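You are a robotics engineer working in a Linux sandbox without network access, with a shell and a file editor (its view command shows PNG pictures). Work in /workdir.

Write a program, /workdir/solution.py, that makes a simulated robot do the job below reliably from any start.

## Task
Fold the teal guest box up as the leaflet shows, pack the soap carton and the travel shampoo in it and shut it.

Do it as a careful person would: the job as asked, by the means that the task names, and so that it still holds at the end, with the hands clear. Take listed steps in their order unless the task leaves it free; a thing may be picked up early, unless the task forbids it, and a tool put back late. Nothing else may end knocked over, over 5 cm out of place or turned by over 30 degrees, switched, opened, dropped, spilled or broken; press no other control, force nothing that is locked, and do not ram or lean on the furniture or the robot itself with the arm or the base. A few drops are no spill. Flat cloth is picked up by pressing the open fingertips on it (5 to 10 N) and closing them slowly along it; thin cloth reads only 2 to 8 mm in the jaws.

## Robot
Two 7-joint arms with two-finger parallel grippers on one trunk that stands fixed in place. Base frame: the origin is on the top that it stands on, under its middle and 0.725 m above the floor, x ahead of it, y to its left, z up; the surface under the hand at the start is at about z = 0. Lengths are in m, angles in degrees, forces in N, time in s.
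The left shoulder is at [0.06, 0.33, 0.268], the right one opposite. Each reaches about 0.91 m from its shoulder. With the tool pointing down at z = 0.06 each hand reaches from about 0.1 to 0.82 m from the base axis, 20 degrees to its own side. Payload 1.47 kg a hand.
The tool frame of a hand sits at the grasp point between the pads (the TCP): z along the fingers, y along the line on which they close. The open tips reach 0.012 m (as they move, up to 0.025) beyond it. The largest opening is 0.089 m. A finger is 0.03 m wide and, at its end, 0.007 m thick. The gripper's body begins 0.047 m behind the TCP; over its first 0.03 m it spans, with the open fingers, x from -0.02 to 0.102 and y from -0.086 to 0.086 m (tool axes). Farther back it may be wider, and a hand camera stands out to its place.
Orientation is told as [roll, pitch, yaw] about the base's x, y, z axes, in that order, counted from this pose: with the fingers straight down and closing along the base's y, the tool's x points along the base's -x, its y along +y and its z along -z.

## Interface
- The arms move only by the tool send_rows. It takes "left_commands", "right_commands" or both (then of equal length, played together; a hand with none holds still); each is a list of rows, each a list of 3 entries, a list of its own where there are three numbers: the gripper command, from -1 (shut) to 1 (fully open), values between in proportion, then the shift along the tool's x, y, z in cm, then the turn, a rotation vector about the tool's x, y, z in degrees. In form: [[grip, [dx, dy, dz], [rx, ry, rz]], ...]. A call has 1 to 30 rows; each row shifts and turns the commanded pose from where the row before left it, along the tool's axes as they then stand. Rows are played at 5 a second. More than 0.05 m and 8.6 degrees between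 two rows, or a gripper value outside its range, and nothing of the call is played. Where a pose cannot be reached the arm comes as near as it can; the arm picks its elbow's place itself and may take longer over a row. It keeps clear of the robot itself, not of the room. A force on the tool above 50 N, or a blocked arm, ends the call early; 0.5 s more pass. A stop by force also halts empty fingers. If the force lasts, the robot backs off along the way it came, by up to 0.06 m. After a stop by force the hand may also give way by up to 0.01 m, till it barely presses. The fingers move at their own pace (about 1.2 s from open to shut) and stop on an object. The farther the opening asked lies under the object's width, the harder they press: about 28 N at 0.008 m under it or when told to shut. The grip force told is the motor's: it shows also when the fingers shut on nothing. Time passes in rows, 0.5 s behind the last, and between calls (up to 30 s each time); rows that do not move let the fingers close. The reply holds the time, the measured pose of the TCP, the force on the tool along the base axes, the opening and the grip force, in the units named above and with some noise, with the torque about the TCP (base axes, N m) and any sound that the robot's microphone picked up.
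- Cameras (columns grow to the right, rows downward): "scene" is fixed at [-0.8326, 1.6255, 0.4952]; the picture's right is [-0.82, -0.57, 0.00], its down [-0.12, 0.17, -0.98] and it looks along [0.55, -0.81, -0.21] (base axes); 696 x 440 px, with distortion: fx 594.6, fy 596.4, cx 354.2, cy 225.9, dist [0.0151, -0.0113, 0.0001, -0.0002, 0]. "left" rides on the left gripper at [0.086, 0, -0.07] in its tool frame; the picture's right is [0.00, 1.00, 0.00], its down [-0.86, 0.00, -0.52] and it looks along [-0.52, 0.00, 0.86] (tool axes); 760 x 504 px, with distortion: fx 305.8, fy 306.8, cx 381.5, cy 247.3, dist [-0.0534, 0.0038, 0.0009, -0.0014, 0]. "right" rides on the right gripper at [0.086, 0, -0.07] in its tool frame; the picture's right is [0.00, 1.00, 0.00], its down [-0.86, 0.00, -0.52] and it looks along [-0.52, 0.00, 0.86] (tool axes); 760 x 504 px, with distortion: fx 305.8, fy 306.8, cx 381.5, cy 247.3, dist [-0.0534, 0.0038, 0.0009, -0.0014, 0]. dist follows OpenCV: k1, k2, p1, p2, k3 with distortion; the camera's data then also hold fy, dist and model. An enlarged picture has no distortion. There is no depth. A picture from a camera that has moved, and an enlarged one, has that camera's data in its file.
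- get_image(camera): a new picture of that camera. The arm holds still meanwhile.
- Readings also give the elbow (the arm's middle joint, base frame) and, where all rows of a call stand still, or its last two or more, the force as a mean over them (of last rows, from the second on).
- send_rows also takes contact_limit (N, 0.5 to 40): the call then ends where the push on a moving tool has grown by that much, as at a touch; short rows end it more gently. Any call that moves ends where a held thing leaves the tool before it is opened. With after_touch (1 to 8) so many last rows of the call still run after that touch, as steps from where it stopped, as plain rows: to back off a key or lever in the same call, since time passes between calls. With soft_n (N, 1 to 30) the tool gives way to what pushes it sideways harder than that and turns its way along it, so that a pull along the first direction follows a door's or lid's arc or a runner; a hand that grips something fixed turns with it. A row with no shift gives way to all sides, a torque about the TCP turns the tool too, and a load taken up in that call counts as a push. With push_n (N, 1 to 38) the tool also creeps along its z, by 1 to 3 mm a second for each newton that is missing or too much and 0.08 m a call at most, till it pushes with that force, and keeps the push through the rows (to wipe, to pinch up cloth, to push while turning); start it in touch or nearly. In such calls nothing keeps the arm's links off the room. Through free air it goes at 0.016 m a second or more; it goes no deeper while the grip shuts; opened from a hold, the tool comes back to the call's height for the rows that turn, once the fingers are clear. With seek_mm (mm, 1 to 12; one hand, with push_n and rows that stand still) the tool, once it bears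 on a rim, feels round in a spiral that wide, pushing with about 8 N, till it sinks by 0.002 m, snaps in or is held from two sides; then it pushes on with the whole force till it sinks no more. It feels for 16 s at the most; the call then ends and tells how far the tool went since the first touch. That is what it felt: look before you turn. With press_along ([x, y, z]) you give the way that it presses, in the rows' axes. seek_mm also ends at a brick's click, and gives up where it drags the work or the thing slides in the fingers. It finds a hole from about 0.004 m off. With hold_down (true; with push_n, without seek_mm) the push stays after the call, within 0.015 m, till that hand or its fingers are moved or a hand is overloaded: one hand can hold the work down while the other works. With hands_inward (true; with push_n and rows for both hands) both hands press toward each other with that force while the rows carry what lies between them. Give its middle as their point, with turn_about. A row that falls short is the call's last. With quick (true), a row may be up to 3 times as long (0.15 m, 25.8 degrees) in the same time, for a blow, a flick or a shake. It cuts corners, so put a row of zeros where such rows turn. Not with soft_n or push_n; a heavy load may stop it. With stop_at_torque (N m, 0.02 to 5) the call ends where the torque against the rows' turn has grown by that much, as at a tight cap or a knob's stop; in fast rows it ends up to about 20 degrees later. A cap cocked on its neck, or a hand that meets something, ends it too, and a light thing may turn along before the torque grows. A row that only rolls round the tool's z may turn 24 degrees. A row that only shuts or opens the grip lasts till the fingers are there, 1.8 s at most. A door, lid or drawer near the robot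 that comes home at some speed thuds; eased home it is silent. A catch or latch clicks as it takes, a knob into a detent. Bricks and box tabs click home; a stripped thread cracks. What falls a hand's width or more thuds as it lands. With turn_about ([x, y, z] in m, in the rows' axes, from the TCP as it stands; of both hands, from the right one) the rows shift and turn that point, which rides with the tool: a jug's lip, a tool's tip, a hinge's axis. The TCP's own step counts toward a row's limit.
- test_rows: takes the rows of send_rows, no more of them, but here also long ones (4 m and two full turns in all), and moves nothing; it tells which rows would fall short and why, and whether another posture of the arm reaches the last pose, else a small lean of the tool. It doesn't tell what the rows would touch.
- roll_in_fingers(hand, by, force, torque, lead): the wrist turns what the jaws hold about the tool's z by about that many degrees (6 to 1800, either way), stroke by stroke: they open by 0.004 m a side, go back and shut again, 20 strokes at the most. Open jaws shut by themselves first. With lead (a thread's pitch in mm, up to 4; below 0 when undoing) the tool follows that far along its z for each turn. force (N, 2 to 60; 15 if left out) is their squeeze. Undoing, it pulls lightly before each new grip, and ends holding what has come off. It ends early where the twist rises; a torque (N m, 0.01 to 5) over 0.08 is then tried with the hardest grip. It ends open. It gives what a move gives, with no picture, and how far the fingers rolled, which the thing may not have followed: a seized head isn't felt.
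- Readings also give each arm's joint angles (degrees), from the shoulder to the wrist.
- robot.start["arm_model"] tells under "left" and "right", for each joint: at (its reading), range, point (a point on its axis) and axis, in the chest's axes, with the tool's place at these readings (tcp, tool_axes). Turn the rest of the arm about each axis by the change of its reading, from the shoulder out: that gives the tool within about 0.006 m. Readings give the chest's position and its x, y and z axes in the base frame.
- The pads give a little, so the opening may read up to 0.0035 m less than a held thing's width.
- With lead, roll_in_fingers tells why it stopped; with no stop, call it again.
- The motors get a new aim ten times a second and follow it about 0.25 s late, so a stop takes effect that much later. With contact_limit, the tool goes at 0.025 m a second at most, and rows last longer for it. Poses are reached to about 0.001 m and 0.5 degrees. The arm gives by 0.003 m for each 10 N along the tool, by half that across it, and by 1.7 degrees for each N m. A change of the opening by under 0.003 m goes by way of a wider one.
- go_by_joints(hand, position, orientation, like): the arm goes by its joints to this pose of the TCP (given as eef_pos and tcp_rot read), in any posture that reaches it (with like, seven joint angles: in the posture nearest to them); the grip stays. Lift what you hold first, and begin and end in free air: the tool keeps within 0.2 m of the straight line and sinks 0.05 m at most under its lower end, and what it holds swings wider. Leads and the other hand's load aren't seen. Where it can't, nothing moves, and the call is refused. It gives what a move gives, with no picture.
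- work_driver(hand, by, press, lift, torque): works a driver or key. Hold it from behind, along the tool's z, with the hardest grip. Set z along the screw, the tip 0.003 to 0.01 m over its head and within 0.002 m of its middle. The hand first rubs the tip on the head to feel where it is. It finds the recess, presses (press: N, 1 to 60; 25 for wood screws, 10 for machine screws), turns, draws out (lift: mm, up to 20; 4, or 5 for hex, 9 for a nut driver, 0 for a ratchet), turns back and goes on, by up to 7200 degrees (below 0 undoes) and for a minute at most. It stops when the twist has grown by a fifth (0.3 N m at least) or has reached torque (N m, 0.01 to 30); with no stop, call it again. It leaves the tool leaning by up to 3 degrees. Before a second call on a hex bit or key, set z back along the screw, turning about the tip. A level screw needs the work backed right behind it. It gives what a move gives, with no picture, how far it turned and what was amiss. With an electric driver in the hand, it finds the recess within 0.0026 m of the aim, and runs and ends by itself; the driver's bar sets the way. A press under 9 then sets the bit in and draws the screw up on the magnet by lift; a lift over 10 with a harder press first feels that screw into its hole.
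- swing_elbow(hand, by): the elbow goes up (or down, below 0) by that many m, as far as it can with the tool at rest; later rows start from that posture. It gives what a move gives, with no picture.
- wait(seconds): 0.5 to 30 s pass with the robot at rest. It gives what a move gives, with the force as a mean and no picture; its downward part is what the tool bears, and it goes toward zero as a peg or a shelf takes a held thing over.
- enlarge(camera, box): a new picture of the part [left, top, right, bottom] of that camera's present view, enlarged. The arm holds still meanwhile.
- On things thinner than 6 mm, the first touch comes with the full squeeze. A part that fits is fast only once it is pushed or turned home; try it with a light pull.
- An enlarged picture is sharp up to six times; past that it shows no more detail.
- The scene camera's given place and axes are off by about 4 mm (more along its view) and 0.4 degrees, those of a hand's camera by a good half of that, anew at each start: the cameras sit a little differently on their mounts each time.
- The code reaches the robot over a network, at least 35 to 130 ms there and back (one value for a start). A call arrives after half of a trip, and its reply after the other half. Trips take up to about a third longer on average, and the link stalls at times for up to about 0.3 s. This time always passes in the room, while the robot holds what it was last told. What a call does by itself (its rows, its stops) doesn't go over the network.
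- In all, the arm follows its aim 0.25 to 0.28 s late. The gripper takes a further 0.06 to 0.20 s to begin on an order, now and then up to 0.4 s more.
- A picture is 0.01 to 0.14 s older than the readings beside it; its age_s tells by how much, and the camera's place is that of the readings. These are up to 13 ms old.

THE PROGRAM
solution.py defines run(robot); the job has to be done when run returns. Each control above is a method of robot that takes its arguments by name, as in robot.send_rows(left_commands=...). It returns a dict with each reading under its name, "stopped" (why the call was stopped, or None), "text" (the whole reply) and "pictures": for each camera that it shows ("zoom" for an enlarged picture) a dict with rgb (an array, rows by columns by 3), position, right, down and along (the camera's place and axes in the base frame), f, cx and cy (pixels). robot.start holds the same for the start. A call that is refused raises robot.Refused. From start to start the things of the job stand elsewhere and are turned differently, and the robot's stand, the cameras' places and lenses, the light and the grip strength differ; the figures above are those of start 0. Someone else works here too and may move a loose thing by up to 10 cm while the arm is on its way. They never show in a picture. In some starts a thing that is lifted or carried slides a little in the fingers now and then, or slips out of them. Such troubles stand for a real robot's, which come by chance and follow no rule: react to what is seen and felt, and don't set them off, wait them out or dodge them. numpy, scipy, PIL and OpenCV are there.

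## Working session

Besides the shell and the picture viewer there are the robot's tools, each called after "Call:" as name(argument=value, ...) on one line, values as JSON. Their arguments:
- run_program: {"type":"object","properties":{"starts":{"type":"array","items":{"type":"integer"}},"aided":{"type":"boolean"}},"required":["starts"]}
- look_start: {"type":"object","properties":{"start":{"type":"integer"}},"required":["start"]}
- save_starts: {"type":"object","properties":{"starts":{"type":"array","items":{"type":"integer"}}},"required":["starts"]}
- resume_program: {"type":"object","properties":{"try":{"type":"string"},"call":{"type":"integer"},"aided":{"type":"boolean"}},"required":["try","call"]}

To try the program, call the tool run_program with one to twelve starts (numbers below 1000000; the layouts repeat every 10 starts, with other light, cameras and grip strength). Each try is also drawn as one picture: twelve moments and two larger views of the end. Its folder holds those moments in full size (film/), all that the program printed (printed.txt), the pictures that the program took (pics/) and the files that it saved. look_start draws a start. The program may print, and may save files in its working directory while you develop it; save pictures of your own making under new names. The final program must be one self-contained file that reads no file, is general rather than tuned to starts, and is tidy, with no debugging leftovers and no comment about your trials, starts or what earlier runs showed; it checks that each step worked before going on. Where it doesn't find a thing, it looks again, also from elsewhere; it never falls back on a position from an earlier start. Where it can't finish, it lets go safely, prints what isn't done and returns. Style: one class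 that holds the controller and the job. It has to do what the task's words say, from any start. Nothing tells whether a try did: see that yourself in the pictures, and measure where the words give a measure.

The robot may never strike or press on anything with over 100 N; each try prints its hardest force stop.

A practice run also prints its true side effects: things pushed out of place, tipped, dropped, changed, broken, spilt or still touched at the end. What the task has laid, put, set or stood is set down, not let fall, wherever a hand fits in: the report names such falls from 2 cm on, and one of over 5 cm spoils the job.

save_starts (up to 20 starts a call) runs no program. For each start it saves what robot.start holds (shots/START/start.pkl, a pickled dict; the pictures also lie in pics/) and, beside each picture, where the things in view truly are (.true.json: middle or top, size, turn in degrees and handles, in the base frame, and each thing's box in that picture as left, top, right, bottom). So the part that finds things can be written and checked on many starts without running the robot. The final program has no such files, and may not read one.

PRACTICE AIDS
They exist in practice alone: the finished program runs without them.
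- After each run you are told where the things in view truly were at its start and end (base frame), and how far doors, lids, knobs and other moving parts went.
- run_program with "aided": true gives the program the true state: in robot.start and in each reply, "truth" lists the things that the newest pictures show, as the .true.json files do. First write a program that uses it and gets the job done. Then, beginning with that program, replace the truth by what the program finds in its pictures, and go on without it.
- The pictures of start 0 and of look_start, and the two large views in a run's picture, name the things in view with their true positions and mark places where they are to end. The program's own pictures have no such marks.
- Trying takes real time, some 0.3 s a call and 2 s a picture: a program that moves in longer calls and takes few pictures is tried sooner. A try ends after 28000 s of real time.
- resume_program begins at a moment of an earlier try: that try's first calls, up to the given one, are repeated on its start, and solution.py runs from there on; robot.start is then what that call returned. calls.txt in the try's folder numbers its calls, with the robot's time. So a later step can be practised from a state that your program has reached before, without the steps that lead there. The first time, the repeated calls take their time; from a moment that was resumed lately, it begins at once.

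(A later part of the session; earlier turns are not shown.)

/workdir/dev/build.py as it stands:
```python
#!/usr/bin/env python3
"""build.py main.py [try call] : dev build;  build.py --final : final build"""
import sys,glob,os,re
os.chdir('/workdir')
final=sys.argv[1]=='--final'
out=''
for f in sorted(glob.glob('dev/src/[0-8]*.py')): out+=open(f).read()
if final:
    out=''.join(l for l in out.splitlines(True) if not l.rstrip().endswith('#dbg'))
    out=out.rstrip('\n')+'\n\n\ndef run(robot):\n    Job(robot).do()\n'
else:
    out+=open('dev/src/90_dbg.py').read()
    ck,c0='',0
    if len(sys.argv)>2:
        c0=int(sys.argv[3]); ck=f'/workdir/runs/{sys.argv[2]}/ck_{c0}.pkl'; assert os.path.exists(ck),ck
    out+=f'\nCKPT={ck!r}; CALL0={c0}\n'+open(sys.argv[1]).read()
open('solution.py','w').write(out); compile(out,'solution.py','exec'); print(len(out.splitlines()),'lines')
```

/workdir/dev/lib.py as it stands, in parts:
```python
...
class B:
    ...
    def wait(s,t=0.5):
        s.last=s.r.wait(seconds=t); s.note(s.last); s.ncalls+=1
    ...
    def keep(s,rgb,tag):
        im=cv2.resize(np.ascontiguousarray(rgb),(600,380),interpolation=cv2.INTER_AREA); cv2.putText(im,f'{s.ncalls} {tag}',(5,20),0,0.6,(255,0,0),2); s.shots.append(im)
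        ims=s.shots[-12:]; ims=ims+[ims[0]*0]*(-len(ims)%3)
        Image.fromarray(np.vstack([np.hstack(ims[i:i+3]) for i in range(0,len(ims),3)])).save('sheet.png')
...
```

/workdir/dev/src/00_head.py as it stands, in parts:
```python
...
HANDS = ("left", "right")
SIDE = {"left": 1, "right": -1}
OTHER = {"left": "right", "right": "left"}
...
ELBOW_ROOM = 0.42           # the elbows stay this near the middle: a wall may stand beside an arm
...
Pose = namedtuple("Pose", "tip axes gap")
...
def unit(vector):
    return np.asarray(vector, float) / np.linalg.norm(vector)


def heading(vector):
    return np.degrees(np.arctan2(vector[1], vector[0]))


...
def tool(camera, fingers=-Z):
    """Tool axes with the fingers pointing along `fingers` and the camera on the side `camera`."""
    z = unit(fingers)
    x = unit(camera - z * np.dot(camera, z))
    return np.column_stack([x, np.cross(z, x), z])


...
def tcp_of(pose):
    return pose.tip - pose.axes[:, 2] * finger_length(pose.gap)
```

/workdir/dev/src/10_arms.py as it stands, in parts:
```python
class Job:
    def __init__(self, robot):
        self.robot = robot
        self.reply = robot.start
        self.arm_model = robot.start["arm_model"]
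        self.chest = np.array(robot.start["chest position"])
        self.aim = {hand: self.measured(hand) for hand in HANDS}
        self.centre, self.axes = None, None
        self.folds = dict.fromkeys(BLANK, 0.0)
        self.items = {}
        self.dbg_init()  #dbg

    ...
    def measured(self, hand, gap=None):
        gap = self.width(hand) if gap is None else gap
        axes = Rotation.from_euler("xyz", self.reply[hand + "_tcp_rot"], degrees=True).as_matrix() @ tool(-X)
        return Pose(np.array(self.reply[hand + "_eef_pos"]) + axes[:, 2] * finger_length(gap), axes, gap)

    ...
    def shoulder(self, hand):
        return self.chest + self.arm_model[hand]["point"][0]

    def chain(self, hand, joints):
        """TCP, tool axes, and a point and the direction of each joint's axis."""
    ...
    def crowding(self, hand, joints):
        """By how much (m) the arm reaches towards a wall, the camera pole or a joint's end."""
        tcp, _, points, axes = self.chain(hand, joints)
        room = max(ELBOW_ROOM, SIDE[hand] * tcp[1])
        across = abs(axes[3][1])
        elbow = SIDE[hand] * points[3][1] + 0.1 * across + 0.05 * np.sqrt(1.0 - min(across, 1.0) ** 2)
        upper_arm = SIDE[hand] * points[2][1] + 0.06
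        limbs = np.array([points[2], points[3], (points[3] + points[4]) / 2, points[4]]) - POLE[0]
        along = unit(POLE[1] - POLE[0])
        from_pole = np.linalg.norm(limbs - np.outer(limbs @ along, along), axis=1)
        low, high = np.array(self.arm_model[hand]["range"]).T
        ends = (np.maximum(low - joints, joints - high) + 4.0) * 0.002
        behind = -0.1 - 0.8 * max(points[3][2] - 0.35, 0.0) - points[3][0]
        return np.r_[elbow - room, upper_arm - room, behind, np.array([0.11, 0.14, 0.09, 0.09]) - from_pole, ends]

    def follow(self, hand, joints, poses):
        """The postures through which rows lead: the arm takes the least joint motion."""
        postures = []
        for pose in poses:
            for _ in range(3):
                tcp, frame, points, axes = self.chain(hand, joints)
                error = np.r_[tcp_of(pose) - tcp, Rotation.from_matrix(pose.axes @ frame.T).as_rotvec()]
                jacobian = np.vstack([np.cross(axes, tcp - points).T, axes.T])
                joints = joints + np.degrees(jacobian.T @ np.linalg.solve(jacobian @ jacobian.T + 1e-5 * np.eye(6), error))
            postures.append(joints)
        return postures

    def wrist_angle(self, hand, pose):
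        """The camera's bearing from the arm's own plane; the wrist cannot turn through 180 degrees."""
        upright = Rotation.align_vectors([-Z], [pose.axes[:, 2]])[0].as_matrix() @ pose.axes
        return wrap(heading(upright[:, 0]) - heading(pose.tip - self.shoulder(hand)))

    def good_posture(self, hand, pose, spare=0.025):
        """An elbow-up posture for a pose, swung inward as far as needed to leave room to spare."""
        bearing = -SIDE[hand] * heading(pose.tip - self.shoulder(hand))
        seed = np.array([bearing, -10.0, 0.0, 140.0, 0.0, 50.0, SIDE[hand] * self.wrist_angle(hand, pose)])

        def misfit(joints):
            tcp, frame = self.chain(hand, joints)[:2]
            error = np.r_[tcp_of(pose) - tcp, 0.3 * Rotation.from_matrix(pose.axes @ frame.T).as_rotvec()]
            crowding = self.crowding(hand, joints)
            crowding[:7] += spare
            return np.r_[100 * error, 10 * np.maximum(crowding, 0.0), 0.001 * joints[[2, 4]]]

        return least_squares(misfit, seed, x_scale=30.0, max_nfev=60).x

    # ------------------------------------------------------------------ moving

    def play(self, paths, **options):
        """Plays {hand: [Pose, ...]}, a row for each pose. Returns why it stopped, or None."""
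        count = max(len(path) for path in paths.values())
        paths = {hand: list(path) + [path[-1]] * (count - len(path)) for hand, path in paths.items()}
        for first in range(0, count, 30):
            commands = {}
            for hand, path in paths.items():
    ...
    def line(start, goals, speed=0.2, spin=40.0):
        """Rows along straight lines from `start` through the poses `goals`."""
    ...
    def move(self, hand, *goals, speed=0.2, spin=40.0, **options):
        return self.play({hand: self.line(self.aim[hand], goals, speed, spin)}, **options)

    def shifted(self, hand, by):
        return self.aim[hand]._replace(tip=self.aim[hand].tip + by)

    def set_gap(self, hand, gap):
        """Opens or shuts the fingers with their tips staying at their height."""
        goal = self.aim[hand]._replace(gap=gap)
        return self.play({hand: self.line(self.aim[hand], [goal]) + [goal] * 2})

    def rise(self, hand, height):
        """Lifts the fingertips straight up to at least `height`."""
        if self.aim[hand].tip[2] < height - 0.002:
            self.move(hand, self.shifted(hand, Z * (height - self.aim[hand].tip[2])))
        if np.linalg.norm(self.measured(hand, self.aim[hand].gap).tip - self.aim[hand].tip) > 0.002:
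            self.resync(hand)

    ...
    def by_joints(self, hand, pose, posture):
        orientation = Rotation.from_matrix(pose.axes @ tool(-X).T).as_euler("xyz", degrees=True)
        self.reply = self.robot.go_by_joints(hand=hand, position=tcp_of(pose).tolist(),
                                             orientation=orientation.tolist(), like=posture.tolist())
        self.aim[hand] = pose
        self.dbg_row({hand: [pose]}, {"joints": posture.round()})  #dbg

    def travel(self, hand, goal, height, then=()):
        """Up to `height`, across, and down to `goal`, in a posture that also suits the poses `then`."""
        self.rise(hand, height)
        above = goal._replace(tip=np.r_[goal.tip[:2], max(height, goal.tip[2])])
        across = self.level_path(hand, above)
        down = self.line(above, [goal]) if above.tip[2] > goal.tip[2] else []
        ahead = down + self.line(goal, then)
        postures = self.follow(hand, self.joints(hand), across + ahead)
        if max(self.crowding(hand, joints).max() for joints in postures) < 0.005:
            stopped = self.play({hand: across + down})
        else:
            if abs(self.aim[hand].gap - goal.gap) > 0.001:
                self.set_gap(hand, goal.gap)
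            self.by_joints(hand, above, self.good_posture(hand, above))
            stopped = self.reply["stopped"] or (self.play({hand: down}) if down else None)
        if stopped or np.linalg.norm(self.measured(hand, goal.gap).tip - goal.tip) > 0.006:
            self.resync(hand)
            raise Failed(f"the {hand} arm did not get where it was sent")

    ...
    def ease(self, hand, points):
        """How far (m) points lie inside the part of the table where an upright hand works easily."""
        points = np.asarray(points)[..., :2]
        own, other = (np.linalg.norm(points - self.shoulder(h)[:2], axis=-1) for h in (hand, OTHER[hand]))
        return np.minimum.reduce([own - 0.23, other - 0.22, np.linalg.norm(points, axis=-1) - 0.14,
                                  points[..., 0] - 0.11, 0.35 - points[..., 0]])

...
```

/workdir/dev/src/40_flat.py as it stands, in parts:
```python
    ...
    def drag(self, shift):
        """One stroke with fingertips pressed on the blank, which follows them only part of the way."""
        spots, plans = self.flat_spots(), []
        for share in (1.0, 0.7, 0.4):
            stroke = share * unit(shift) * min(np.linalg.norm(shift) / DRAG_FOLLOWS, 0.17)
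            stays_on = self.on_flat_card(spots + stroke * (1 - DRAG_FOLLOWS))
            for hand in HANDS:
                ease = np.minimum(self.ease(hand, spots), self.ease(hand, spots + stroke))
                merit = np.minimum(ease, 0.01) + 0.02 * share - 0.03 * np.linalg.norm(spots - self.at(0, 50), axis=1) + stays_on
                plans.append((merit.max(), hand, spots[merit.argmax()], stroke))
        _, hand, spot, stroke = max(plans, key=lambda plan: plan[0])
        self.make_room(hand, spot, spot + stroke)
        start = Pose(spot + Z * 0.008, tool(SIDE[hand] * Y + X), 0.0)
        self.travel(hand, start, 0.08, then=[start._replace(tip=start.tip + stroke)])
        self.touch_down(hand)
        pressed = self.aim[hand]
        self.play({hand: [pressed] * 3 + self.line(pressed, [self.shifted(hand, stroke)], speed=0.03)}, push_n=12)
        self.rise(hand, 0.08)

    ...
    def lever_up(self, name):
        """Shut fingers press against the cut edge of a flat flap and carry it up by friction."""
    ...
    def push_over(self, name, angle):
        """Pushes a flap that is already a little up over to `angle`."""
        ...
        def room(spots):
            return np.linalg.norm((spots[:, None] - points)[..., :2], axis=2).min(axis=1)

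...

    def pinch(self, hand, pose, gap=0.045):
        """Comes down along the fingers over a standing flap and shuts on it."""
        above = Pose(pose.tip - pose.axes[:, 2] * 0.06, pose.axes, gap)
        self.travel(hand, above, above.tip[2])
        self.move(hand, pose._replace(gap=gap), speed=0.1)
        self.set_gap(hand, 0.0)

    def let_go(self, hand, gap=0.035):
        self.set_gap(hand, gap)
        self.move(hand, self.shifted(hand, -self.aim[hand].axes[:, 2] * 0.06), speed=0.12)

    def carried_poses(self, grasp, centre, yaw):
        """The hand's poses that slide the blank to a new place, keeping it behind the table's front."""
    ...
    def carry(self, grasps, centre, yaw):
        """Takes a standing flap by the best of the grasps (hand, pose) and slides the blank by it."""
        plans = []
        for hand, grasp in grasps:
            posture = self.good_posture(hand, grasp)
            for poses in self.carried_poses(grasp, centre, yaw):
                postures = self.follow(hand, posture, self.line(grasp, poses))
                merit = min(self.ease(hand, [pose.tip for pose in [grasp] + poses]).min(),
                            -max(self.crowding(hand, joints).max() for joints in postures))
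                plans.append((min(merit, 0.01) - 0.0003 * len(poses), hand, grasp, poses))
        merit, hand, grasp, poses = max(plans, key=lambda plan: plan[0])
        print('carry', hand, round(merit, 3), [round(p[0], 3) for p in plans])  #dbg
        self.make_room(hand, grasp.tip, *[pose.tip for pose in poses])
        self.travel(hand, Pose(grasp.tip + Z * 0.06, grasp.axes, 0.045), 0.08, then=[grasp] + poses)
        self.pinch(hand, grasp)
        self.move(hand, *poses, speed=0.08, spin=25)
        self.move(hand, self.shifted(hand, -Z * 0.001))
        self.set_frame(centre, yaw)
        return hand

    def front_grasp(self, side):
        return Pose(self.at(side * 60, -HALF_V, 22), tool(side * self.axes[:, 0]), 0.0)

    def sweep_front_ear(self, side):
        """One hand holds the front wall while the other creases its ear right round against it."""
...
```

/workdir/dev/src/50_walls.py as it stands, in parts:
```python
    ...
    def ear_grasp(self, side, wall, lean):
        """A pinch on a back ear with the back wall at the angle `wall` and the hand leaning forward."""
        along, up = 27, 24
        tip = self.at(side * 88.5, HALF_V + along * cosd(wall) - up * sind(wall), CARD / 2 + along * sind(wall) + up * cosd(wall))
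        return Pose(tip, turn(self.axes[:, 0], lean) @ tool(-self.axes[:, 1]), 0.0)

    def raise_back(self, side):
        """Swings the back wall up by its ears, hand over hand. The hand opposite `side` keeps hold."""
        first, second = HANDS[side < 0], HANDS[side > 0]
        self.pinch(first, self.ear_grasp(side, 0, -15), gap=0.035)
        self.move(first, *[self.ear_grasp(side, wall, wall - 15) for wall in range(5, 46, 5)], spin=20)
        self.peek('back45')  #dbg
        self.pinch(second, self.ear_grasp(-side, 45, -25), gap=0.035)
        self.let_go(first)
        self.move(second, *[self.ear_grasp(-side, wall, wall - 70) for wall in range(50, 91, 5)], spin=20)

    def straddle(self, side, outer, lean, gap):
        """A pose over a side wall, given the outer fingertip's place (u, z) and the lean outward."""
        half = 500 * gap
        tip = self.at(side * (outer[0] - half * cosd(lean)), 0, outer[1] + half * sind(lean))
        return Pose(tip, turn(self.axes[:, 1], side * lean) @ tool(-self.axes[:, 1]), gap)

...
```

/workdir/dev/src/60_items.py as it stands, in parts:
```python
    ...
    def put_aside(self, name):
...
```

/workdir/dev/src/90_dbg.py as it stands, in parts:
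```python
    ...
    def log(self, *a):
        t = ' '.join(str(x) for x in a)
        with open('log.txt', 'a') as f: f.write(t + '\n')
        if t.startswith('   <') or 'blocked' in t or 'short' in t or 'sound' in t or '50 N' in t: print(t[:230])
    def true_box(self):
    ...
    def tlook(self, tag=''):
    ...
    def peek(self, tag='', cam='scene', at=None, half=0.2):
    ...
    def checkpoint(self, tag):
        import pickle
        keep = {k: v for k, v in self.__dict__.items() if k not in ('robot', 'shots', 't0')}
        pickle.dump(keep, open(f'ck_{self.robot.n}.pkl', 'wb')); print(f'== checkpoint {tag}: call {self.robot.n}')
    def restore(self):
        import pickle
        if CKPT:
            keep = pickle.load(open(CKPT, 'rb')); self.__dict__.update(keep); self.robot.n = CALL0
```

```bash
cd /workdir; python3 - <<'E'
p='dev/src/10_arms.py'; s=open(p).read()
s=s.replace('''        self.centre, self.axes = None, None
''','''        self.room = {hand: max(ELBOW_ROOM, SIDE[hand] * self.aim[hand].tip[1]) for hand in HANDS}
        self.centre, self.axes = None, None
''')
s=s.replace("room = max(ELBOW_ROOM, SIDE[hand] * tcp[1])","room = max(self.room[hand], SIDE[hand] * tcp[1])")
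i=s.index("    def follow(self"); k=s.index("    def wrist_angle")
s=s[:i]+'''    def solve(self, hand, joints, pose, steps, free=slice(None)):
        """The posture at `pose` that takes the least motion of the `free` joints."""
        joints = joints.copy()
        for _ in range(steps):
            tcp, frame, points, axes = self.chain(hand, joints)
            error = np.r_[tcp_of(pose) - tcp, Rotation.from_matrix(pose.axes @ frame.T).as_rotvec()]
            jacobian = np.vstack([np.cross(axes, tcp - points).T, axes.T])[:, free]
            step = np.degrees(jacobian.T @ np.linalg.solve(jacobian @ jacobian.T + 1e-5 * np.eye(6), error))
            joints[free] += step * min(1.0, 25 / np.abs(step).max(initial=1e-9))
        return joints

    def worst_crowding(self, hand, joints, poses):
        """The most that the arm is crowded as rows lead it through the poses."""
        worst = -1.0
        for pose in poses:
            joints = self.solve(hand, joints, pose, 2)
            worst = max(worst, self.crowding(hand, joints).max())
        missed = np.linalg.norm(self.chain(hand, joints)[0] - tcp_of(poses[-1]))
        return worst if missed < 0.003 else worst + 1.0

'''+s[k:]
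i=s.index("    def good_posture"); k=s.index("    # ------------------------------------------------------------------ moving")
s=s[:i]+'''    def best_posture(self, hand, poses):
        """The crowding, and an elbow-up posture at the first pose swung as far as all the poses need."""
        bearing = -SIDE[hand] * heading(poses[0].tip - self.shoulder(hand))
        seed = np.array([bearing, -10.0, 0.0, 140.0, 0.0, 50.0, SIDE[hand] * self.wrist_angle(hand, poses[0])])
        others, found = [0, 1, 3, 4, 5, 6], []
        upright = self.solve(hand, seed, poses[0], 10, others)
        for swings in ((0, 15, 30, 45, 60, 72), (-15, -30, -45)):
            joints = upright
            for swing in swings:
                joints = self.solve(hand, np.r_[joints[:2], swing, joints[3:]], poses[0], 6, others)
                found.append((self.worst_crowding(hand, joints, poses), joints))
                if found[-1][0] < -0.005:
                    return found[-1]
        return min(found, key=lambda option: option[0])

'''+s[k:]
i=s.index("        ahead = down + self.line(goal, then)"); k=s.index("            stopped = self.reply[\"stopped\"] or (self.play")
s=s[:i]+'''        last = then[-1] if then else goal
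        ahead = down + self.line(goal, [*then, last._replace(tip=np.r_[last.tip[:2], max(height, last.tip[2])])])
        if self.worst_crowding(hand, self.joints(hand), across + ahead) < 0.002:
            stopped = self.play({hand: across + down})
        else:
            if abs(self.aim[hand].gap - goal.gap) > 0.001:
                self.set_gap(hand, goal.gap)
            self.by_joints(hand, above, self.best_posture(hand, [above] + ahead)[1])
'''+s[k:]
open(p,'w').write(s)
p='dev/src/40_flat.py'; s=open(p).read()
s=s.replace('''            posture = self.good_posture(hand, grasp)
            for poses in self.carried_poses(grasp, centre, yaw):
                postures = self.follow(hand, posture, self.line(grasp, poses))
                merit = min(self.ease(hand, [pose.tip for pose in [grasp] + poses]).min(),
                            -max(self.crowding(hand, joints).max() for joints in postures))
''','''            for poses in self.carried_poses(grasp, centre, yaw):
                merit = self.ease(hand, [pose.tip for pose in [grasp] + poses]).min()
                if merit > -0.05:
                    merit = min(merit, -self.best_posture(hand, [grasp] + poses)[0])
''')
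s=s.replace('''        self.play({hand: [pressed] * 3 + self.line(pressed, [self.shifted(hand, stroke)], speed=0.03)}, push_n=12)
''','''        ramp = [self.shifted(hand, unit(stroke) * length) for length in (0, 0, 0, 0.0005, 0.0015, 0.003, 0.005, 0.008)]
        self.play({hand: ramp + self.line(ramp[-1], [self.shifted(hand, stroke)], speed=0.022)}, push_n=9)
''').replace("        pressed = self.aim[hand]\n","")
s=s.replace('''    def pinch(self, hand, pose, gap=0.045):''','''    def pinch(self, hand, pose, then=(), gap=0.045):''').replace("self.travel(hand, above, above.tip[2])","self.travel(hand, above, max(0.08, above.tip[2]), then=[pose, *then])")
s=s.replace('''        self.travel(hand, Pose(grasp.tip + Z * 0.06, grasp.axes, 0.045), 0.08, then=[grasp] + poses)
        self.pinch(hand, grasp)
''','''        self.pinch(hand, grasp, poses)
''')
open(p,'w').write(s)
p='dev/src/50_walls.py'; s=open(p).read()
i=s.index("        self.pinch(first"); k=s.index("    def straddle")
s=s[:i]+'''        lower = [self.ear_grasp(side, wall, wall - 15) for wall in range(0, 46, 5)]
        upper = [self.ear_grasp(-side, wall, wall - 70) for wall in range(45, 91, 5)]
        self.pinch(first, lower[0], lower, gap=0.035)
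        self.move(first, *lower[1:], spin=20)
        self.peek('back45')  #dbg
        self.pinch(second, upper[0], upper, gap=0.035)
        self.let_go(first)
        self.move(second, *upper[1:], spin=20)

'''+s[k:]
open(p,'w').write(s)
p='dev/src/90_dbg.py'; s=open(p).read()
s=s.replace("""('robot', 'shots', 't0')}
""","""('robot', 'shots', 't0')}; keep['aim'] = {h: tuple(p) for h, p in self.aim.items()}
""").replace("self.__dict__.update(keep); self.robot.n = CALL0","self.__dict__.update(keep); self.robot.n = CALL0; self.aim = {h: Pose(*p) for h, p in self.aim.items()}")
s=s.replace("or '50 N' in t:","or '50 N' in t or 'CROWD' in t:")
open(p,'w').write(s)
E
cat > dev/e.py <<'E'
import os, traceback
def run(robot):
    j=Job(robot); j.true_box()
    try:
        j.put_aside('soap')
        j.tlook('aside')
        for k in range(4):
            err=np.array([0.19,0.02,0])-j.centre
            if np.linalg.norm(err)<0.05: break
            j.drag(err); j.tlook('drag')
        j.checkpoint('dragged')
        j.lever_up('front'); j.tlook('lifted')
        j.push_over('front',138); j.tlook('front')
        for h in HANDS: j.rise(h,0.08)
        j.checkpoint('front')
        hand=j.carry([(HANDS[s<0],j.front_grasp(s)) for s in (1,-1)],np.array([0.28,0,0]),90); s=SIDE[hand]
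        j.tlook('carried')
        j.sweep_front_ear(-s); j.let_go(hand); j.pinch(OTHER[hand],j.front_grasp(-s)); j.sweep_front_ear(s); j.let_go(OTHER[hand])
        j.tlook('ears'); j.checkpoint('front ears')
    except Exception: traceback.print_exc(file=__import__('sys').stdout)
E
python3 dev/build.py dev/e.py
```

```text
743 lines
```

Call:
run_program(starts=[1], aided=true)

```text
start 1: the program ran to its end; ended at 151 s after 77 calls; force stops 0; side effects: none; picture: runs/018_start1/film.png
truly, at the start (base frame, m): teal guest box middle [0.199, 0.208, 0.001], turned 73.0 degrees; soap carton middle [0.16, -0.071, 0.012], turned 161.0 degrees; teal guest box inside top [0.195, 0.209, 0.002], turned 73.0 degrees; travel shampoo middle [0.102, 0.669, 0.011], turned 112.0 degrees; teal guest box front wall middle [0.282, 0.182, 0.001], turned to 0.0 degrees (shut 90.0, open 0.0); teal guest box left front ear middle [0.246, 0.074, 0.001], turned to -0.0 degrees (shut 90.0, open 0.0); teal guest box right front ear middle [0.315, 0.292, 0.001], turned to -0.0 degrees (shut 90.0, open 0.0); teal guest box left outer wall middle [0.163, 0.094, 0.001], turned to -0.0 degrees (shut 90.0, open 0.0); teal guest box left wall top middle [0.153, 0.064, 0.001], turned to 0.0 degrees (shut 90.0, open 0.0); teal guest box left inner wall middle [0.144, 0.034, 0.001], turned to 0.0 degrees (shut 90.0, open 0.0); teal guest box right outer wall middle [0.234, 0.323, 0.001], turned to -0.0 degrees (shut 90.0, open 0.0); teal guest box right wall top middle [0.244, 0.353, 0.001], turned to 0.0 degrees (shut 90.0, open 0.0)
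truly, at the end (base frame, m): teal guest box middle [0.2, 0.066, 0.001], turned 58.0 degrees; soap carton middle [0.063, -0.131, 0.012], turned 150.0 degrees; teal guest box inside top [0.197, 0.068, 0.002], turned 58.0 degrees; travel shampoo middle [0.102, 0.669, 0.011], turned 112.0 degrees; teal guest box right outer wall middle [0.264, 0.168, 0.001], turned to -0.1 degrees (shut 90.0, open 0.0); teal guest box right wall top middle [0.281, 0.194, 0.001], turned to -0.3 degrees (shut 90.0, open 0.0); teal guest box right front ear middle [0.334, 0.117, 0.001], turned to 0.1 degrees (shut 90.0, open 0.0); teal guest box left front ear middle [0.212, -0.076, 0.001], turned to 0.1 degrees (shut 90.0, open 0.0); teal guest box right inner wall middle [0.297, 0.22, 0.001], turned to 0.4 degrees (shut 90.0, open 0.0); teal guest box front wall middle [0.274, 0.02, 0.001], turned to -0.2 degrees (shut 90.0, open 0.0); teal guest box left outer wall middle [0.137, -0.036, 0.001], turned to 0.1 degrees (shut 90.0, open 0.0); teal guest box left wall top middle [0.12, -0.062, 0.001], turned to 1.0 degrees (shut 90.0, open 0.0); teal guest box right back ear middle [0.188, 0.209, 0.001], turned to 0.2 degrees (shut 90.0, open 0.0); teal guest box left inner wall middle [0.104, -0.088, 0.002], turned to 1.0 degrees (shut 90.0, open 0.0); teal guest box left back ear middle [0.067, 0.015, 0.001], turned to 0.1 degrees (shut 90.0, open 0.0); teal guest box back wall middle [0.126, 0.113, 0.001], turned to -0.1 degrees (shut 90.0, open 0.0)
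truly, parts that move: teal guest box front wall turns from 90 (shut) to 0 (open) degrees: 0 at the start, -0.2 to 0.1 on the way, -0.2 at the end; teal guest box left front ear turns from 90 (shut) to 0 (open) degrees: -0 at the start, -0 to 0.1 on the way, 0.1 at the end; teal guest box right front ear turns from 90 (shut) to 0 (open) degrees: -0 at the start, -0 to 0.1 on the way, 0.1 at the end; teal guest box left outer wall turns from 90 (shut) to 0 (open) degrees: -0 at the start, -0 to 0.1 on the way, 0.1 at the end; teal guest box left wall top turns from 90 (shut) to 0 (open) degrees: 0 at the start, 0 to 1.2 on the way, 1 at the end; teal guest box left inner wall turns from 90 (shut) to 0 (open) degrees: 0 at the start, 0 to 1.1 on the way, 1 at the end; teal guest box right outer wall turns from 90 (shut) to 0 (open) degrees: -0 at the start, -0.2 to -0 on the way, -0.1 at the end; teal guest box right wall top turns from 90 (shut) to 0 (open) degrees: 0 at the start, -0.3 to 0 on the way, -0.3 at the end
 CROWD1=0.031 
   <20> drag: box=[0.212, 0.06, 0.001] yaw=62.0 tilt=0
== checkpoint dragged: call 20
[21 42s] rise<travel<lever_up r p=[ 0.177 -0.044  0.08 ] b=[-108.3  -17.8   79.8] e=[-0.8  1.2 -0.2]/0 F=[0.7, 0.2, 0.0] w=0.0 CROWD1=0.031 
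   <32> levered: box=[0.212, 0.06, 0.001] yaw=62.0 tilt=0
   <34> lifted: box=[0.212, 0.06, 0.001] yaw=62.0 tilt=0
   <40> pushed: box=[0.2, 0.066, 0.001] yaw=58.0 tilt=0
   <44> front: box=[0.2, 0.066, 0.001] yaw=58.0 tilt=0
== checkpoint front: call 46
carry left 0.009 [0.009, np.float64(-0.131), np.float64(-0.086), np.float64(-0.115)]
   <55> carried: box=[0.2, 0.066, 0.001] yaw=58.0 tilt=0
[56 112s] by_joints<travel<sweep_front_ear r p=[ 0.207 -0.07   0.08 ] b=[-111.6  -78.    80.4] e=[0.2 0.3 0.4]/0 F=[0.4, -0.6, 0.8] w=0.0 CROWD1=0.070 {'joints': array([  33.,  -25.,   30.,  160.,   18.,   43., -191.])} 
[57 113s] travel<sweep_front_ear r p=[ 0.208 -0.071  0.02 ] b=[-111.9  -79.3   20.3] e=[ 1.1 -0.6  0.3]/0 F=[-0.8, 0.1, -0.7] w=0.0 CROWD1=0.014 
   <59> swept: box=[0.2, 0.066, 0.001] yaw=58.0 tilt=0
[60 120s] sweep_front_ear r p=[ 0.172 -0.049  0.02 ] b=[-112.2  -37.4   19.9] e=[-0.1  0.3 -0.1]/0 F=[-0.1, 0.5, 0.1] w=0.0 CROWD1=0.011 
[61 121s] sweep_front_ear r p=[ 0.164 -0.062  0.02 ] b=[-127.4  -37.4   19.6] e=[-0.2  0.2 -0.4]/0 F=[-0.7, -0.4, 1.0] w=0.0 CROWD1=0.025 
[62 122s] rise<sweep_front_ear r p=[ 0.165 -0.062  0.079] b=[-127.1  -38.1   79.4] e=[ 0.5  0.1 -0.6]/0 F=[0.9, 0.2, 0.3] w=0.0 CROWD1=0.085 
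[65 129s] set_gap<travel<pinch r p=[ 0.165 -0.062  0.08 ] b=[-127.2  -38.1   80.3] e=[0.5 0.1 0.3]/0 F=[0.2, -0.2, 0.9] w=44.8 CROWD1=0.084 
[66 131s] by_joints<travel<pinch r p=[ 0.217 -0.016  0.082] b=[-60.  -58.1  81.7] e=[-0.2  0.1 -0.3]/0 F=[0.7, 0.6, 0.0] w=44.8 CROWD1=0.017 {'joints': array([  49.,  -11.,   15.,  151.,    4.,   40., -178.])} 
[67 132s] pinch r p=[ 0.217 -0.016  0.022] b=[-60.1 -58.   21.7] e=[-0.3  0.1 -0.3]/0 F=[0.9, -0.8, 0.2] w=44.8 CROWD13=0.007 
[68 135s] set_gap<pinch r p=[ 0.218 -0.016  0.022] b=[-60.3 -58.9  21.7] e=[ 0.4 -0.6 -0.3]/0 F=[0.0, -0.3, 0.4] w=0.0 CROWD13=0.007 
   <71> swept: box=[0.2, 0.066, 0.001] yaw=58.0 tilt=0
[75 149s] set_gap<let_go r p=[ 0.217 -0.016  0.022] b=[-60.  -57.9  22.3] e=[-0.3  0.2  0.3]/0 F=[0.1, -0.7, -0.4] w=34.7 CROWD13=0.007 
[76 151s] let_go r p=[ 0.217 -0.016  0.082] b=[-60.3 -57.6  81.7] e=[-0.7  0.1 -0.3]/0 F=[-0.2, 0.5, 0.3] w=34.7 CROWD1=0.018 
   <77> ears: box=[0.2, 0.066, 0.001] yaw=58.0 tilt=0
== checkpoint front ears: call 77
```

```bash
cd /workdir; sed -n '1,8p;17,42p' runs/018_start1/log.txt | sed 's/stopped in row/STOP/; s/the force on the tool changed by as much as was asked.*/touch/' | cut -c1-190
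```

```text
[1 1s] set_gap<travel<pick r p=[0.457 0.077 0.261] b=[ -49.9 -284.6  260.7] e=[0.2 0.4 0.4]/0 F=[0.1, 0.3, 0.4] w=82.0 
[2 6s] by_joints<travel<pick r p=[ 0.16 -0.07  0.1 ] b=[-277.6  -44.3  100.2] e=[0.2 0.5 0.2]/0 F=[-0.4, 0.6, -0.7] w=82.0 CROWD1=0.014 {'joints': array([ 11., -52.,  60., 160.,  50.,  64., 
[3 7s] travel<pick<put_aside r p=[ 0.16  -0.071  0.054] b=[-277.6  -44.6   54.3] e=[ 0.5  0.5 -0.7]/0 F=[0.5, -1.1, -0.4] w=82.0 
[4 9s] pick<put_aside r p=[ 0.158 -0.072  0.004] b=[-279.4  -43.     3.7] e=[-1.5 -0.8 -1.3]/0 F=[-0.1, 0.0, -0.3] w=82.0 
[5 10s] set_gap<pick<put_aside r p=[ 0.159 -0.071  0.004] b=[-278.3  -43.5    4.4] e=[-0.8  0.1 -0.6]/0 F=[-0.4, -0.4, -0.5] w=41.5 
[6 12s] rise<pick<put_aside r p=[ 0.159 -0.072  0.1  ] b=[-279.4  -43.7  100.1] e=[-0.9 -1.   0.1]/0 F=[-0.3, -0.8, 0.1] w=41.5 CROWD1=0.049 
[7 14s] by_joints<travel<set_down r p=[ 0.27  -0.345  0.1  ] b=[-508.5 -229.4  100. ] e=[-0.3 -0.3 -0. ]/0 F=[-0.4, -0.1, -0.2] w=41.5 {'joints': array([-30., -56.,  30., 173.,  28.,  62.,  
[8 15s] travel<set_down<put_aside r p=[ 0.268 -0.346  0.015] b=[-509.8 -228.3   15.2] e=[-1.7 -1.3  2.2]/0 F=[-0.5, 0.8, -0.6] w=41.5 CROWD10=0.006 
[17 36s] drag r p=[0.181 0.03  0.002] b=[-175.2  -35.2    1.6] e=[1.3 5.8 0. ]/1 F=[0.1, 3.4, 8.6] w=0.0 
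[18 40s] drag r p=[ 0.177 -0.042  0.001] b=[-245.2  -52.3    1.4] e=[ 0.2 -0.6 -0.2]/0 F=[0.0, 2.5, 7.3] w=0.0 
[19 41s] rise<drag r p=[ 0.178 -0.045  0.078] b=[-248.3  -53.7   77.9] e=[ 0.5 -3.4 -2.1]/0 F=[0.3, 0.0, -1.0] w=0.0 CROWD1=0.031 
   <20> drag: box=[0.212, 0.06, 0.001] yaw=62.0 tilt=0
[21 42s] rise<travel<lever_up r p=[ 0.177 -0.044  0.08 ] b=[-108.3  -17.8   79.8] e=[-0.8  1.2 -0.2]/0 F=[0.7, 0.2, 0.0] w=0.0 CROWD1=0.031 
[22 45s] by_joints<travel<lever_up r p=[0.352 0.031 0.08 ] b=[  40.  -137.3   79.8] e=[-0.6  0.3 -0.2]/0 F=[0.1, -0.4, 0.4] w=0.0 {'joints': array([ 51.,   9.,   0., 128.,  -0.,  43.,  79.])
[23 48s] set_gap<travel<hold_down l p=[0.068 0.731 0.329] b=[525.  441.8 329. ] e=[0.  0.5 0.2]/0 F=[-0.5, -0.2, -0.1] w=0.0 
[24 52s] by_joints<travel<hold_down l p=[0.215 0.103 0.089] b=[39.5 17.1 89.2] e=[-0.5 -0.3 -0.8]/0 F=[0.6, -0.3, 0.6] w=0.0 {'joints': array([ 55., -29.,   0., 164.,   0.,  45., 145.])} 
[25 53s] travel<hold_down<lever_up l p=[0.216 0.103 0.009] b=[40.1 16.7  9.2] e=[0.1 0.  1.2]/0 F=[0.3, -0.5, 0.5] w=0.0 
[26 55s] touch_down<hold_down<lever_up l p=[0.215 0.104 0.002] b=[40.2 17.5  1.9] e=[-0.6  0.6  4.9]/0 F=[0.5, -0.2, 0.0] w=0.0 STOP 4 (left hand): touch
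[27 56s] hold_down<lever_up l p=[0.216 0.104 0.001] b=[40.1 17.4  1.4] e=[-0.5  0.4 -0.5]/0 F=[-5.5, 8.2, 24.6] w=0.0 
[28 58s] lever_up r p=[0.354 0.031 0.006] b=[  40.9 -139.     5.5] e=[ 1.3  0.3 -0.5]/0 F=[-0.5, -0.6, 0.2] w=0.0 
[29 59s] touch_down<lever_up r p=[ 0.353  0.031 -0.003] b=[  41.2 -138.3   -2.8] e=[0.9 0.9 0.2]/0 F=[0.2, 0.7, -0.6] w=0.0 
[30 61s] lever_up r p=[ 0.35   0.034 -0.   ] b=[  41.7 -134.4   -0.3] e=[10.  -3.4  2.7]/0 F=[-1.6, -0.3, 4.7] w=0.0 STOP 5 (right hand): touch
[31 67s] lever_up r p=[0.329 0.045 0.041] b=[  41.4 -110.    41. ] e=[-0.1 -0.4 -3.3]/0 F=[0.2, -0.7, 0.4] w=0.0 
   <32> levered: box=[0.212, 0.06, 0.001] yaw=62.0 tilt=0
[33 69s] lever_up r p=[0.353 0.029 0.047] b=[  39.2 -138.7   46.9] e=[ 0.3 -1.1 -3.1]/0 F=[0.4, 0.6, -0.7] w=0.0 
   <34> lifted: box=[0.212, 0.06, 0.001] yaw=62.0 tilt=0
[35 71s] rise<travel<hold_down l p=[0.214 0.104 0.072] b=[40.2 19.1 72.2] e=[-1.5  0.9 -7.8]/0 F=[-0.1, -0.2, 0.8] w=0.0 
[36 73s] travel<hold_down<hold_clear_of l p=[0.292 0.222 0.008] b=[180.    5.6   8. ] e=[-0.5  0.2 -1.9]/0 F=[0.5, -0.4, 0.3] w=0.0 
[37 75s] touch_down<hold_down<hold_clear_of l p=[0.293 0.221 0.002] b=[180.1   3.7   1.8] e=[ 1.2 -0.5  4.8]/0 F=[-0.9, -0.3, 1.0] w=0.0 STOP 5 (left hand): touch
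[38 76s] hold_down<hold_clear_of<push_over l p=[0.294 0.22  0.002] b=[179.9   3.3   1.5] e=[ 1.5 -0.9 -0.3]/0 F=[-2.1, 1.3, 11.9] w=0.0 
[39 82s] push_over r p=[0.272 0.073 0.022] b=[ 39.5 -47.1  22.2] e=[ 0.2 -0.7 -4. ]/0 F=[0.2, -0.2, -1.1] w=0.0 
   <40> pushed: box=[0.2, 0.066, 0.001] yaw=58.0 tilt=0
[41 85s] push_over r p=[0.309 0.052 0.033] b=[ 38.4 -89.3  33.4] e=[-0.1 -1.8 -3.6]/0 F=[-0.9, 0.4, 0.3] w=0.0 
[42 86s] push_over r p=[0.336 0.039 0.032] b=[  40.2 -119.6   32.1] e=[ 1.  -0.4 -4.9]/0 F=[0.0, -0.4, -1.0] w=0.0 
```

View /workdir/runs/018_start1/sheet0.png

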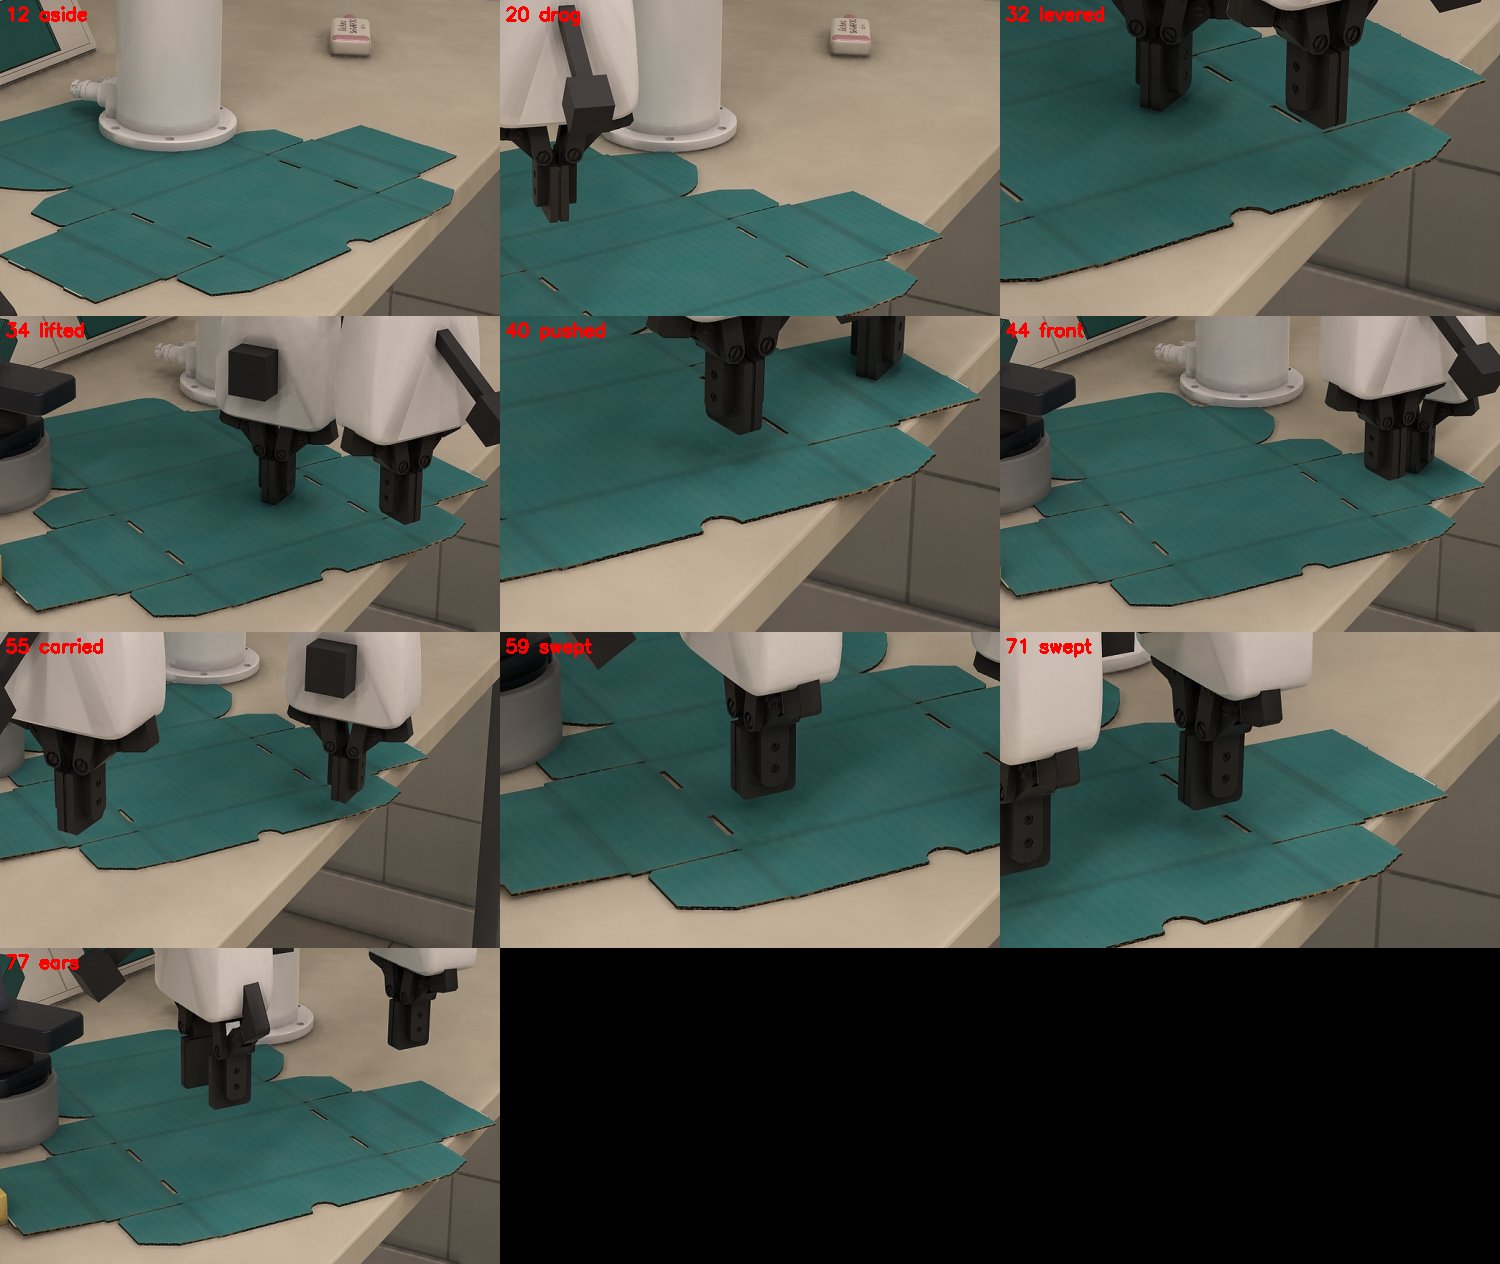

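```bash
cd /workdir
cat > dev/e.py <<'E'
import os, traceback
def run(robot):
    j=Job(robot); j.true_box(); h='right'
    def J(t,pred=None): print(t, j.joints(h).round(0), '' if pred is None else pred.round(0), 'crowd', j.crowding(h,j.joints(h))[:7].round(3), 'e', (1000*(j.measured(h,0).tip-j.aim[h].tip)).round(1), round(j.reply['clock'],1))
    def mv(P,**k):
        q=j.joints(h)
        for p in j.line(j.aim[h],[P]): q=j.solve(h,q,p,2)
        j.move(h,P,**k); J('mv',q)
    P=Pose(np.array([0.24,-0.14,0.1]),tool(-Y),0.0)
    j.set_gap(h,0)
    c,q=j.best_posture(h,[P]); print(c,q)
    for sw in (45,60):
        q=j.solve(h,np.r_[q[:2],sw,q[3:]],P,10,[0,1,3,4,5,6])
    j.by_joints(h,P,q); J('bj',q)
    for k in range(2): mv(j.shifted(h,-Z*0.06)); mv(j.shifted(h,Z*0.06))
    j.reply=j.robot.wait(seconds=4); J('wait')
    j.play({h:[j.aim[h]]*20}); J('still rows')
    mv(j.shifted(h,-Z*0.06),speed=0.012); mv(j.shifted(h,Z*0.06),speed=0.012)
    j.reply=j.robot.swing_elbow(hand=h,by=-0.04); J('swing'); print(j.reply['text'][:300])
    j.by_joints(h,j.shifted(h,Z*0.002),j.joints(h)); J('tiny')
    j.by_joints(h,j.aim[h],j.joints(h)); J('same')
    print(j.arm_model[h]['range'])
E
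python3 dev/build.py dev/e.py
```

```text
745 lines
```

Call:
run_program(starts=[1], aided=true)

```text
start 1: the program ran to its end; ended at 36 s after 13 calls; force stops 0; side effects: none; picture: runs/019_start1/film.png
truly, at the start (base frame, m): teal guest box middle [0.199, 0.208, 0.001], turned 73.0 degrees; soap carton middle [0.16, -0.071, 0.012], turned 161.0 degrees; teal guest box inside top [0.195, 0.209, 0.002], turned 73.0 degrees; travel shampoo middle [0.102, 0.669, 0.011], turned 112.0 degrees; teal guest box front wall middle [0.282, 0.182, 0.001], turned to 0.0 degrees (shut 90.0, open 0.0); teal guest box left front ear middle [0.246, 0.074, 0.001], turned to -0.0 degrees (shut 90.0, open 0.0); teal guest box right front ear middle [0.315, 0.292, 0.001], turned to -0.0 degrees (shut 90.0, open 0.0); teal guest box left outer wall middle [0.163, 0.094, 0.001], turned to -0.0 degrees (shut 90.0, open 0.0); teal guest box left wall top middle [0.153, 0.064, 0.001], turned to 0.0 degrees (shut 90.0, open 0.0); teal guest box left inner wall middle [0.144, 0.034, 0.001], turned to 0.0 degrees (shut 90.0, open 0.0); teal guest box right outer wall middle [0.234, 0.323, 0.001], turned to -0.0 degrees (shut 90.0, open 0.0); teal guest box right wall top middle [0.244, 0.353, 0.001], turned to 0.0 degrees (shut 90.0, open 0.0)
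truly, at the end (base frame, m): teal guest box middle [0.199, 0.208, 0.001], turned 73.0 degrees; soap carton middle [0.16, -0.071, 0.012], turned 161.0 degrees; teal guest box inside top [0.195, 0.209, 0.002], turned 73.0 degrees; travel shampoo middle [0.102, 0.669, 0.011], turned 112.0 degrees; teal guest box left inner wall middle [0.144, 0.034, 0.001], turned to 0.0 degrees (shut 90.0, open 0.0); teal guest box left front ear middle [0.246, 0.074, 0.001], turned to -0.0 degrees (shut 90.0, open 0.0); teal guest box left wall top middle [0.153, 0.064, 0.001], turned to 0.0 degrees (shut 90.0, open 0.0); teal guest box left outer wall middle [0.163, 0.094, 0.001], turned to -0.0 degrees (shut 90.0, open 0.0); teal guest box left back ear middle [0.082, 0.125, 0.001], turned to 0.0 degrees (shut 90.0, open 0.0); teal guest box front wall middle [0.282, 0.182, 0.001], turned to 0.0 degrees (shut 90.0, open 0.0); teal guest box left lid wing middle [0.0, 0.161, 0.001], turned to 0.0 degrees (shut 90.0, open 0.0); teal guest box back wall middle [0.115, 0.234, 0.001], turned to -0.0 degrees (shut 90.0, open 0.0)
truly, parts that move: teal guest box front wall turns from 90 (shut) to 0 (open) degrees: 0 at the start, 0 to 0 on the way, 0 at the end; teal guest box left front ear turns from 90 (shut) to 0 (open) degrees: -0 at the start, -0 to -0 on the way, -0 at the end; teal guest box right front ear turns from 90 (shut) to 0 (open) degrees: -0 at the start, -0 to -0 on the way, -0 at the end; teal guest box left outer wall turns from 90 (shut) to 0 (open) degrees: -0 at the start, -0 to -0 on the way, -0 at the end; teal guest box left wall top turns from 90 (shut) to 0 (open) degrees: 0 at the start, 0 to 0 on the way, 0 at the end; teal guest box left inner wall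 turns from 90 (shut) to 0 (open) degrees: 0 at the start, 0 to 0 on the way, 0 at the end; teal guest box right outer wall turns from 90 (shut) to 0 (open) degrees: -0 at the start, -0 to -0 on the way, -0 at the end; teal guest box right wall top turns from 90 (shut) to 0 (open) degrees: 0 at the start, 0 to 0 on the way, 0 at the end
-0.008956858628786979 [  4.3569 -45.7617  45.     163.6402  36.5777  58.2136 107.9113]
[2 9s] by_joints r p=[ 0.24  -0.141  0.1  ] b=[-321.7 -141.2  100.2] e=[-0.  -0.9  0.2]/0 F=[-0.6, -0.8, -0.1] w=0.0 CROWD2=0.006 {'joints': array([-14., -64.,  60., 161.,  54.,  74.,  93.])} 
bj [-12. -62.  59. 161.  52.  72.  95.] [-14. -64.  60. 161.  54.  74.  93.] crowd [-0.086 -0.085  0.006 -0.199 -0.12  -0.106 -0.163] e [-0.  -0.9  0.2] 8.7
mv [-10. -44.  67. 166.  55.  51.  97.] [-15. -55.  73. 165.  64.  61.  92.] crowd [-0.076 -0.064 -0.094 -0.196 -0.116 -0.123 -0.158] e [-0.8 -1.1  0. ] 10.0
mv [ -5. -54.  54. 163.  46.  65. 100.] [ -6. -54.  54. 162.  46.  65. 100.] crowd [-0.05  -0.051 -0.037 -0.221 -0.144 -0.129 -0.167] e [-1.3 -0.5 -1.5] 11.1
mv [ -9. -44.  67. 166.  55.  52.  98.] [ -9. -44.  67. 166.  55.  51.  98.] crowd [-0.076 -0.063 -0.095 -0.197 -0.117 -0.123 -0.157] e [-1.3  0.7  0.8] 12.1
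mv [ -5. -54.  54. 163.  46.  65. 100.] [ -5. -54.  54. 162.  46.  65. 100.] crowd [-0.049 -0.05  -0.038 -0.222 -0.145 -0.129 -0.166] e [-2.  -0.2 -1.1] 13.2
wait [ -5. -54.  54. 163.  46.  65. 100.]  crowd [-0.05  -0.051 -0.039 -0.221 -0.144 -0.129 -0.167] e [-1.9 -0.4 -1.3] 17.8
still rows [ -5. -54.  54. 163.  46.  65. 100.]  crowd [-0.05  -0.051 -0.039 -0.221 -0.144 -0.129 -0.167] e [-1.9 -0.4 -1.3] 22.4
mv [-10. -44.  67. 166.  55.  51.  98.] [ -9. -43.  66. 166.  55.  50.  98.] crowd [-0.076 -0.064 -0.1   -0.195 -0.115 -0.123 -0.158] e [ 0.3  0.  -1. ] 28.0
mv [ -6. -53.  54. 162.  46.  65. 100.] [ -5. -54.  54. 162.  46.  65. 100.] crowd [-0.051 -0.053 -0.042 -0.218 -0.142 -0.128 -0.168] e [ 0.7 -0.2 -0.8] 33.7
swing [-12. -61.  59. 161.  52.  72.  95.]  crowd [-0.086 -0.084  0.003 -0.199 -0.12  -0.106 -0.163] e [ 0.6 -0.2 -0.9] 34.8
clock: 34.8
left_eef_pos: [0.0684, 0.7304, 0.3409]
left_tcp_rot: [0.0, 0.0, 0.0]
left_ft_force: [-0.1, 0.4, -0.1]
left_ft_torque: [0.01, -0.01, -0.06]
left_gripper_width: 0.0888
left_gripper_force: 0.1
left_joint angles: [-86.8, -15.2, -1.7, 114.1, -0.4, 81.0, 91.6]
left_elbow: [0.0573, 0.3048, 0.56
tiny [-11. -60.  58. 161.  51.  71.  96.]  crowd [-0.078 -0.078 -0.003 -0.203 -0.125 -0.11  -0.164] e [-0.3 -0.4  0.1] 35.6
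same [-11. -60.  58. 161.  51.  71.  96.]  crowd [-0.078 -0.078 -0.003 -0.203 -0.125 -0.11  -0.164] e [-0.2 -0.3  0.2] 36.4
[[-175.0, 175.0], [-116.0, 118.0], [-175.0, 175.0], [-3.0, 181.0], [-175.0, 175.0], [-95.0, 178.0], [-175.0, 175.0]]
```

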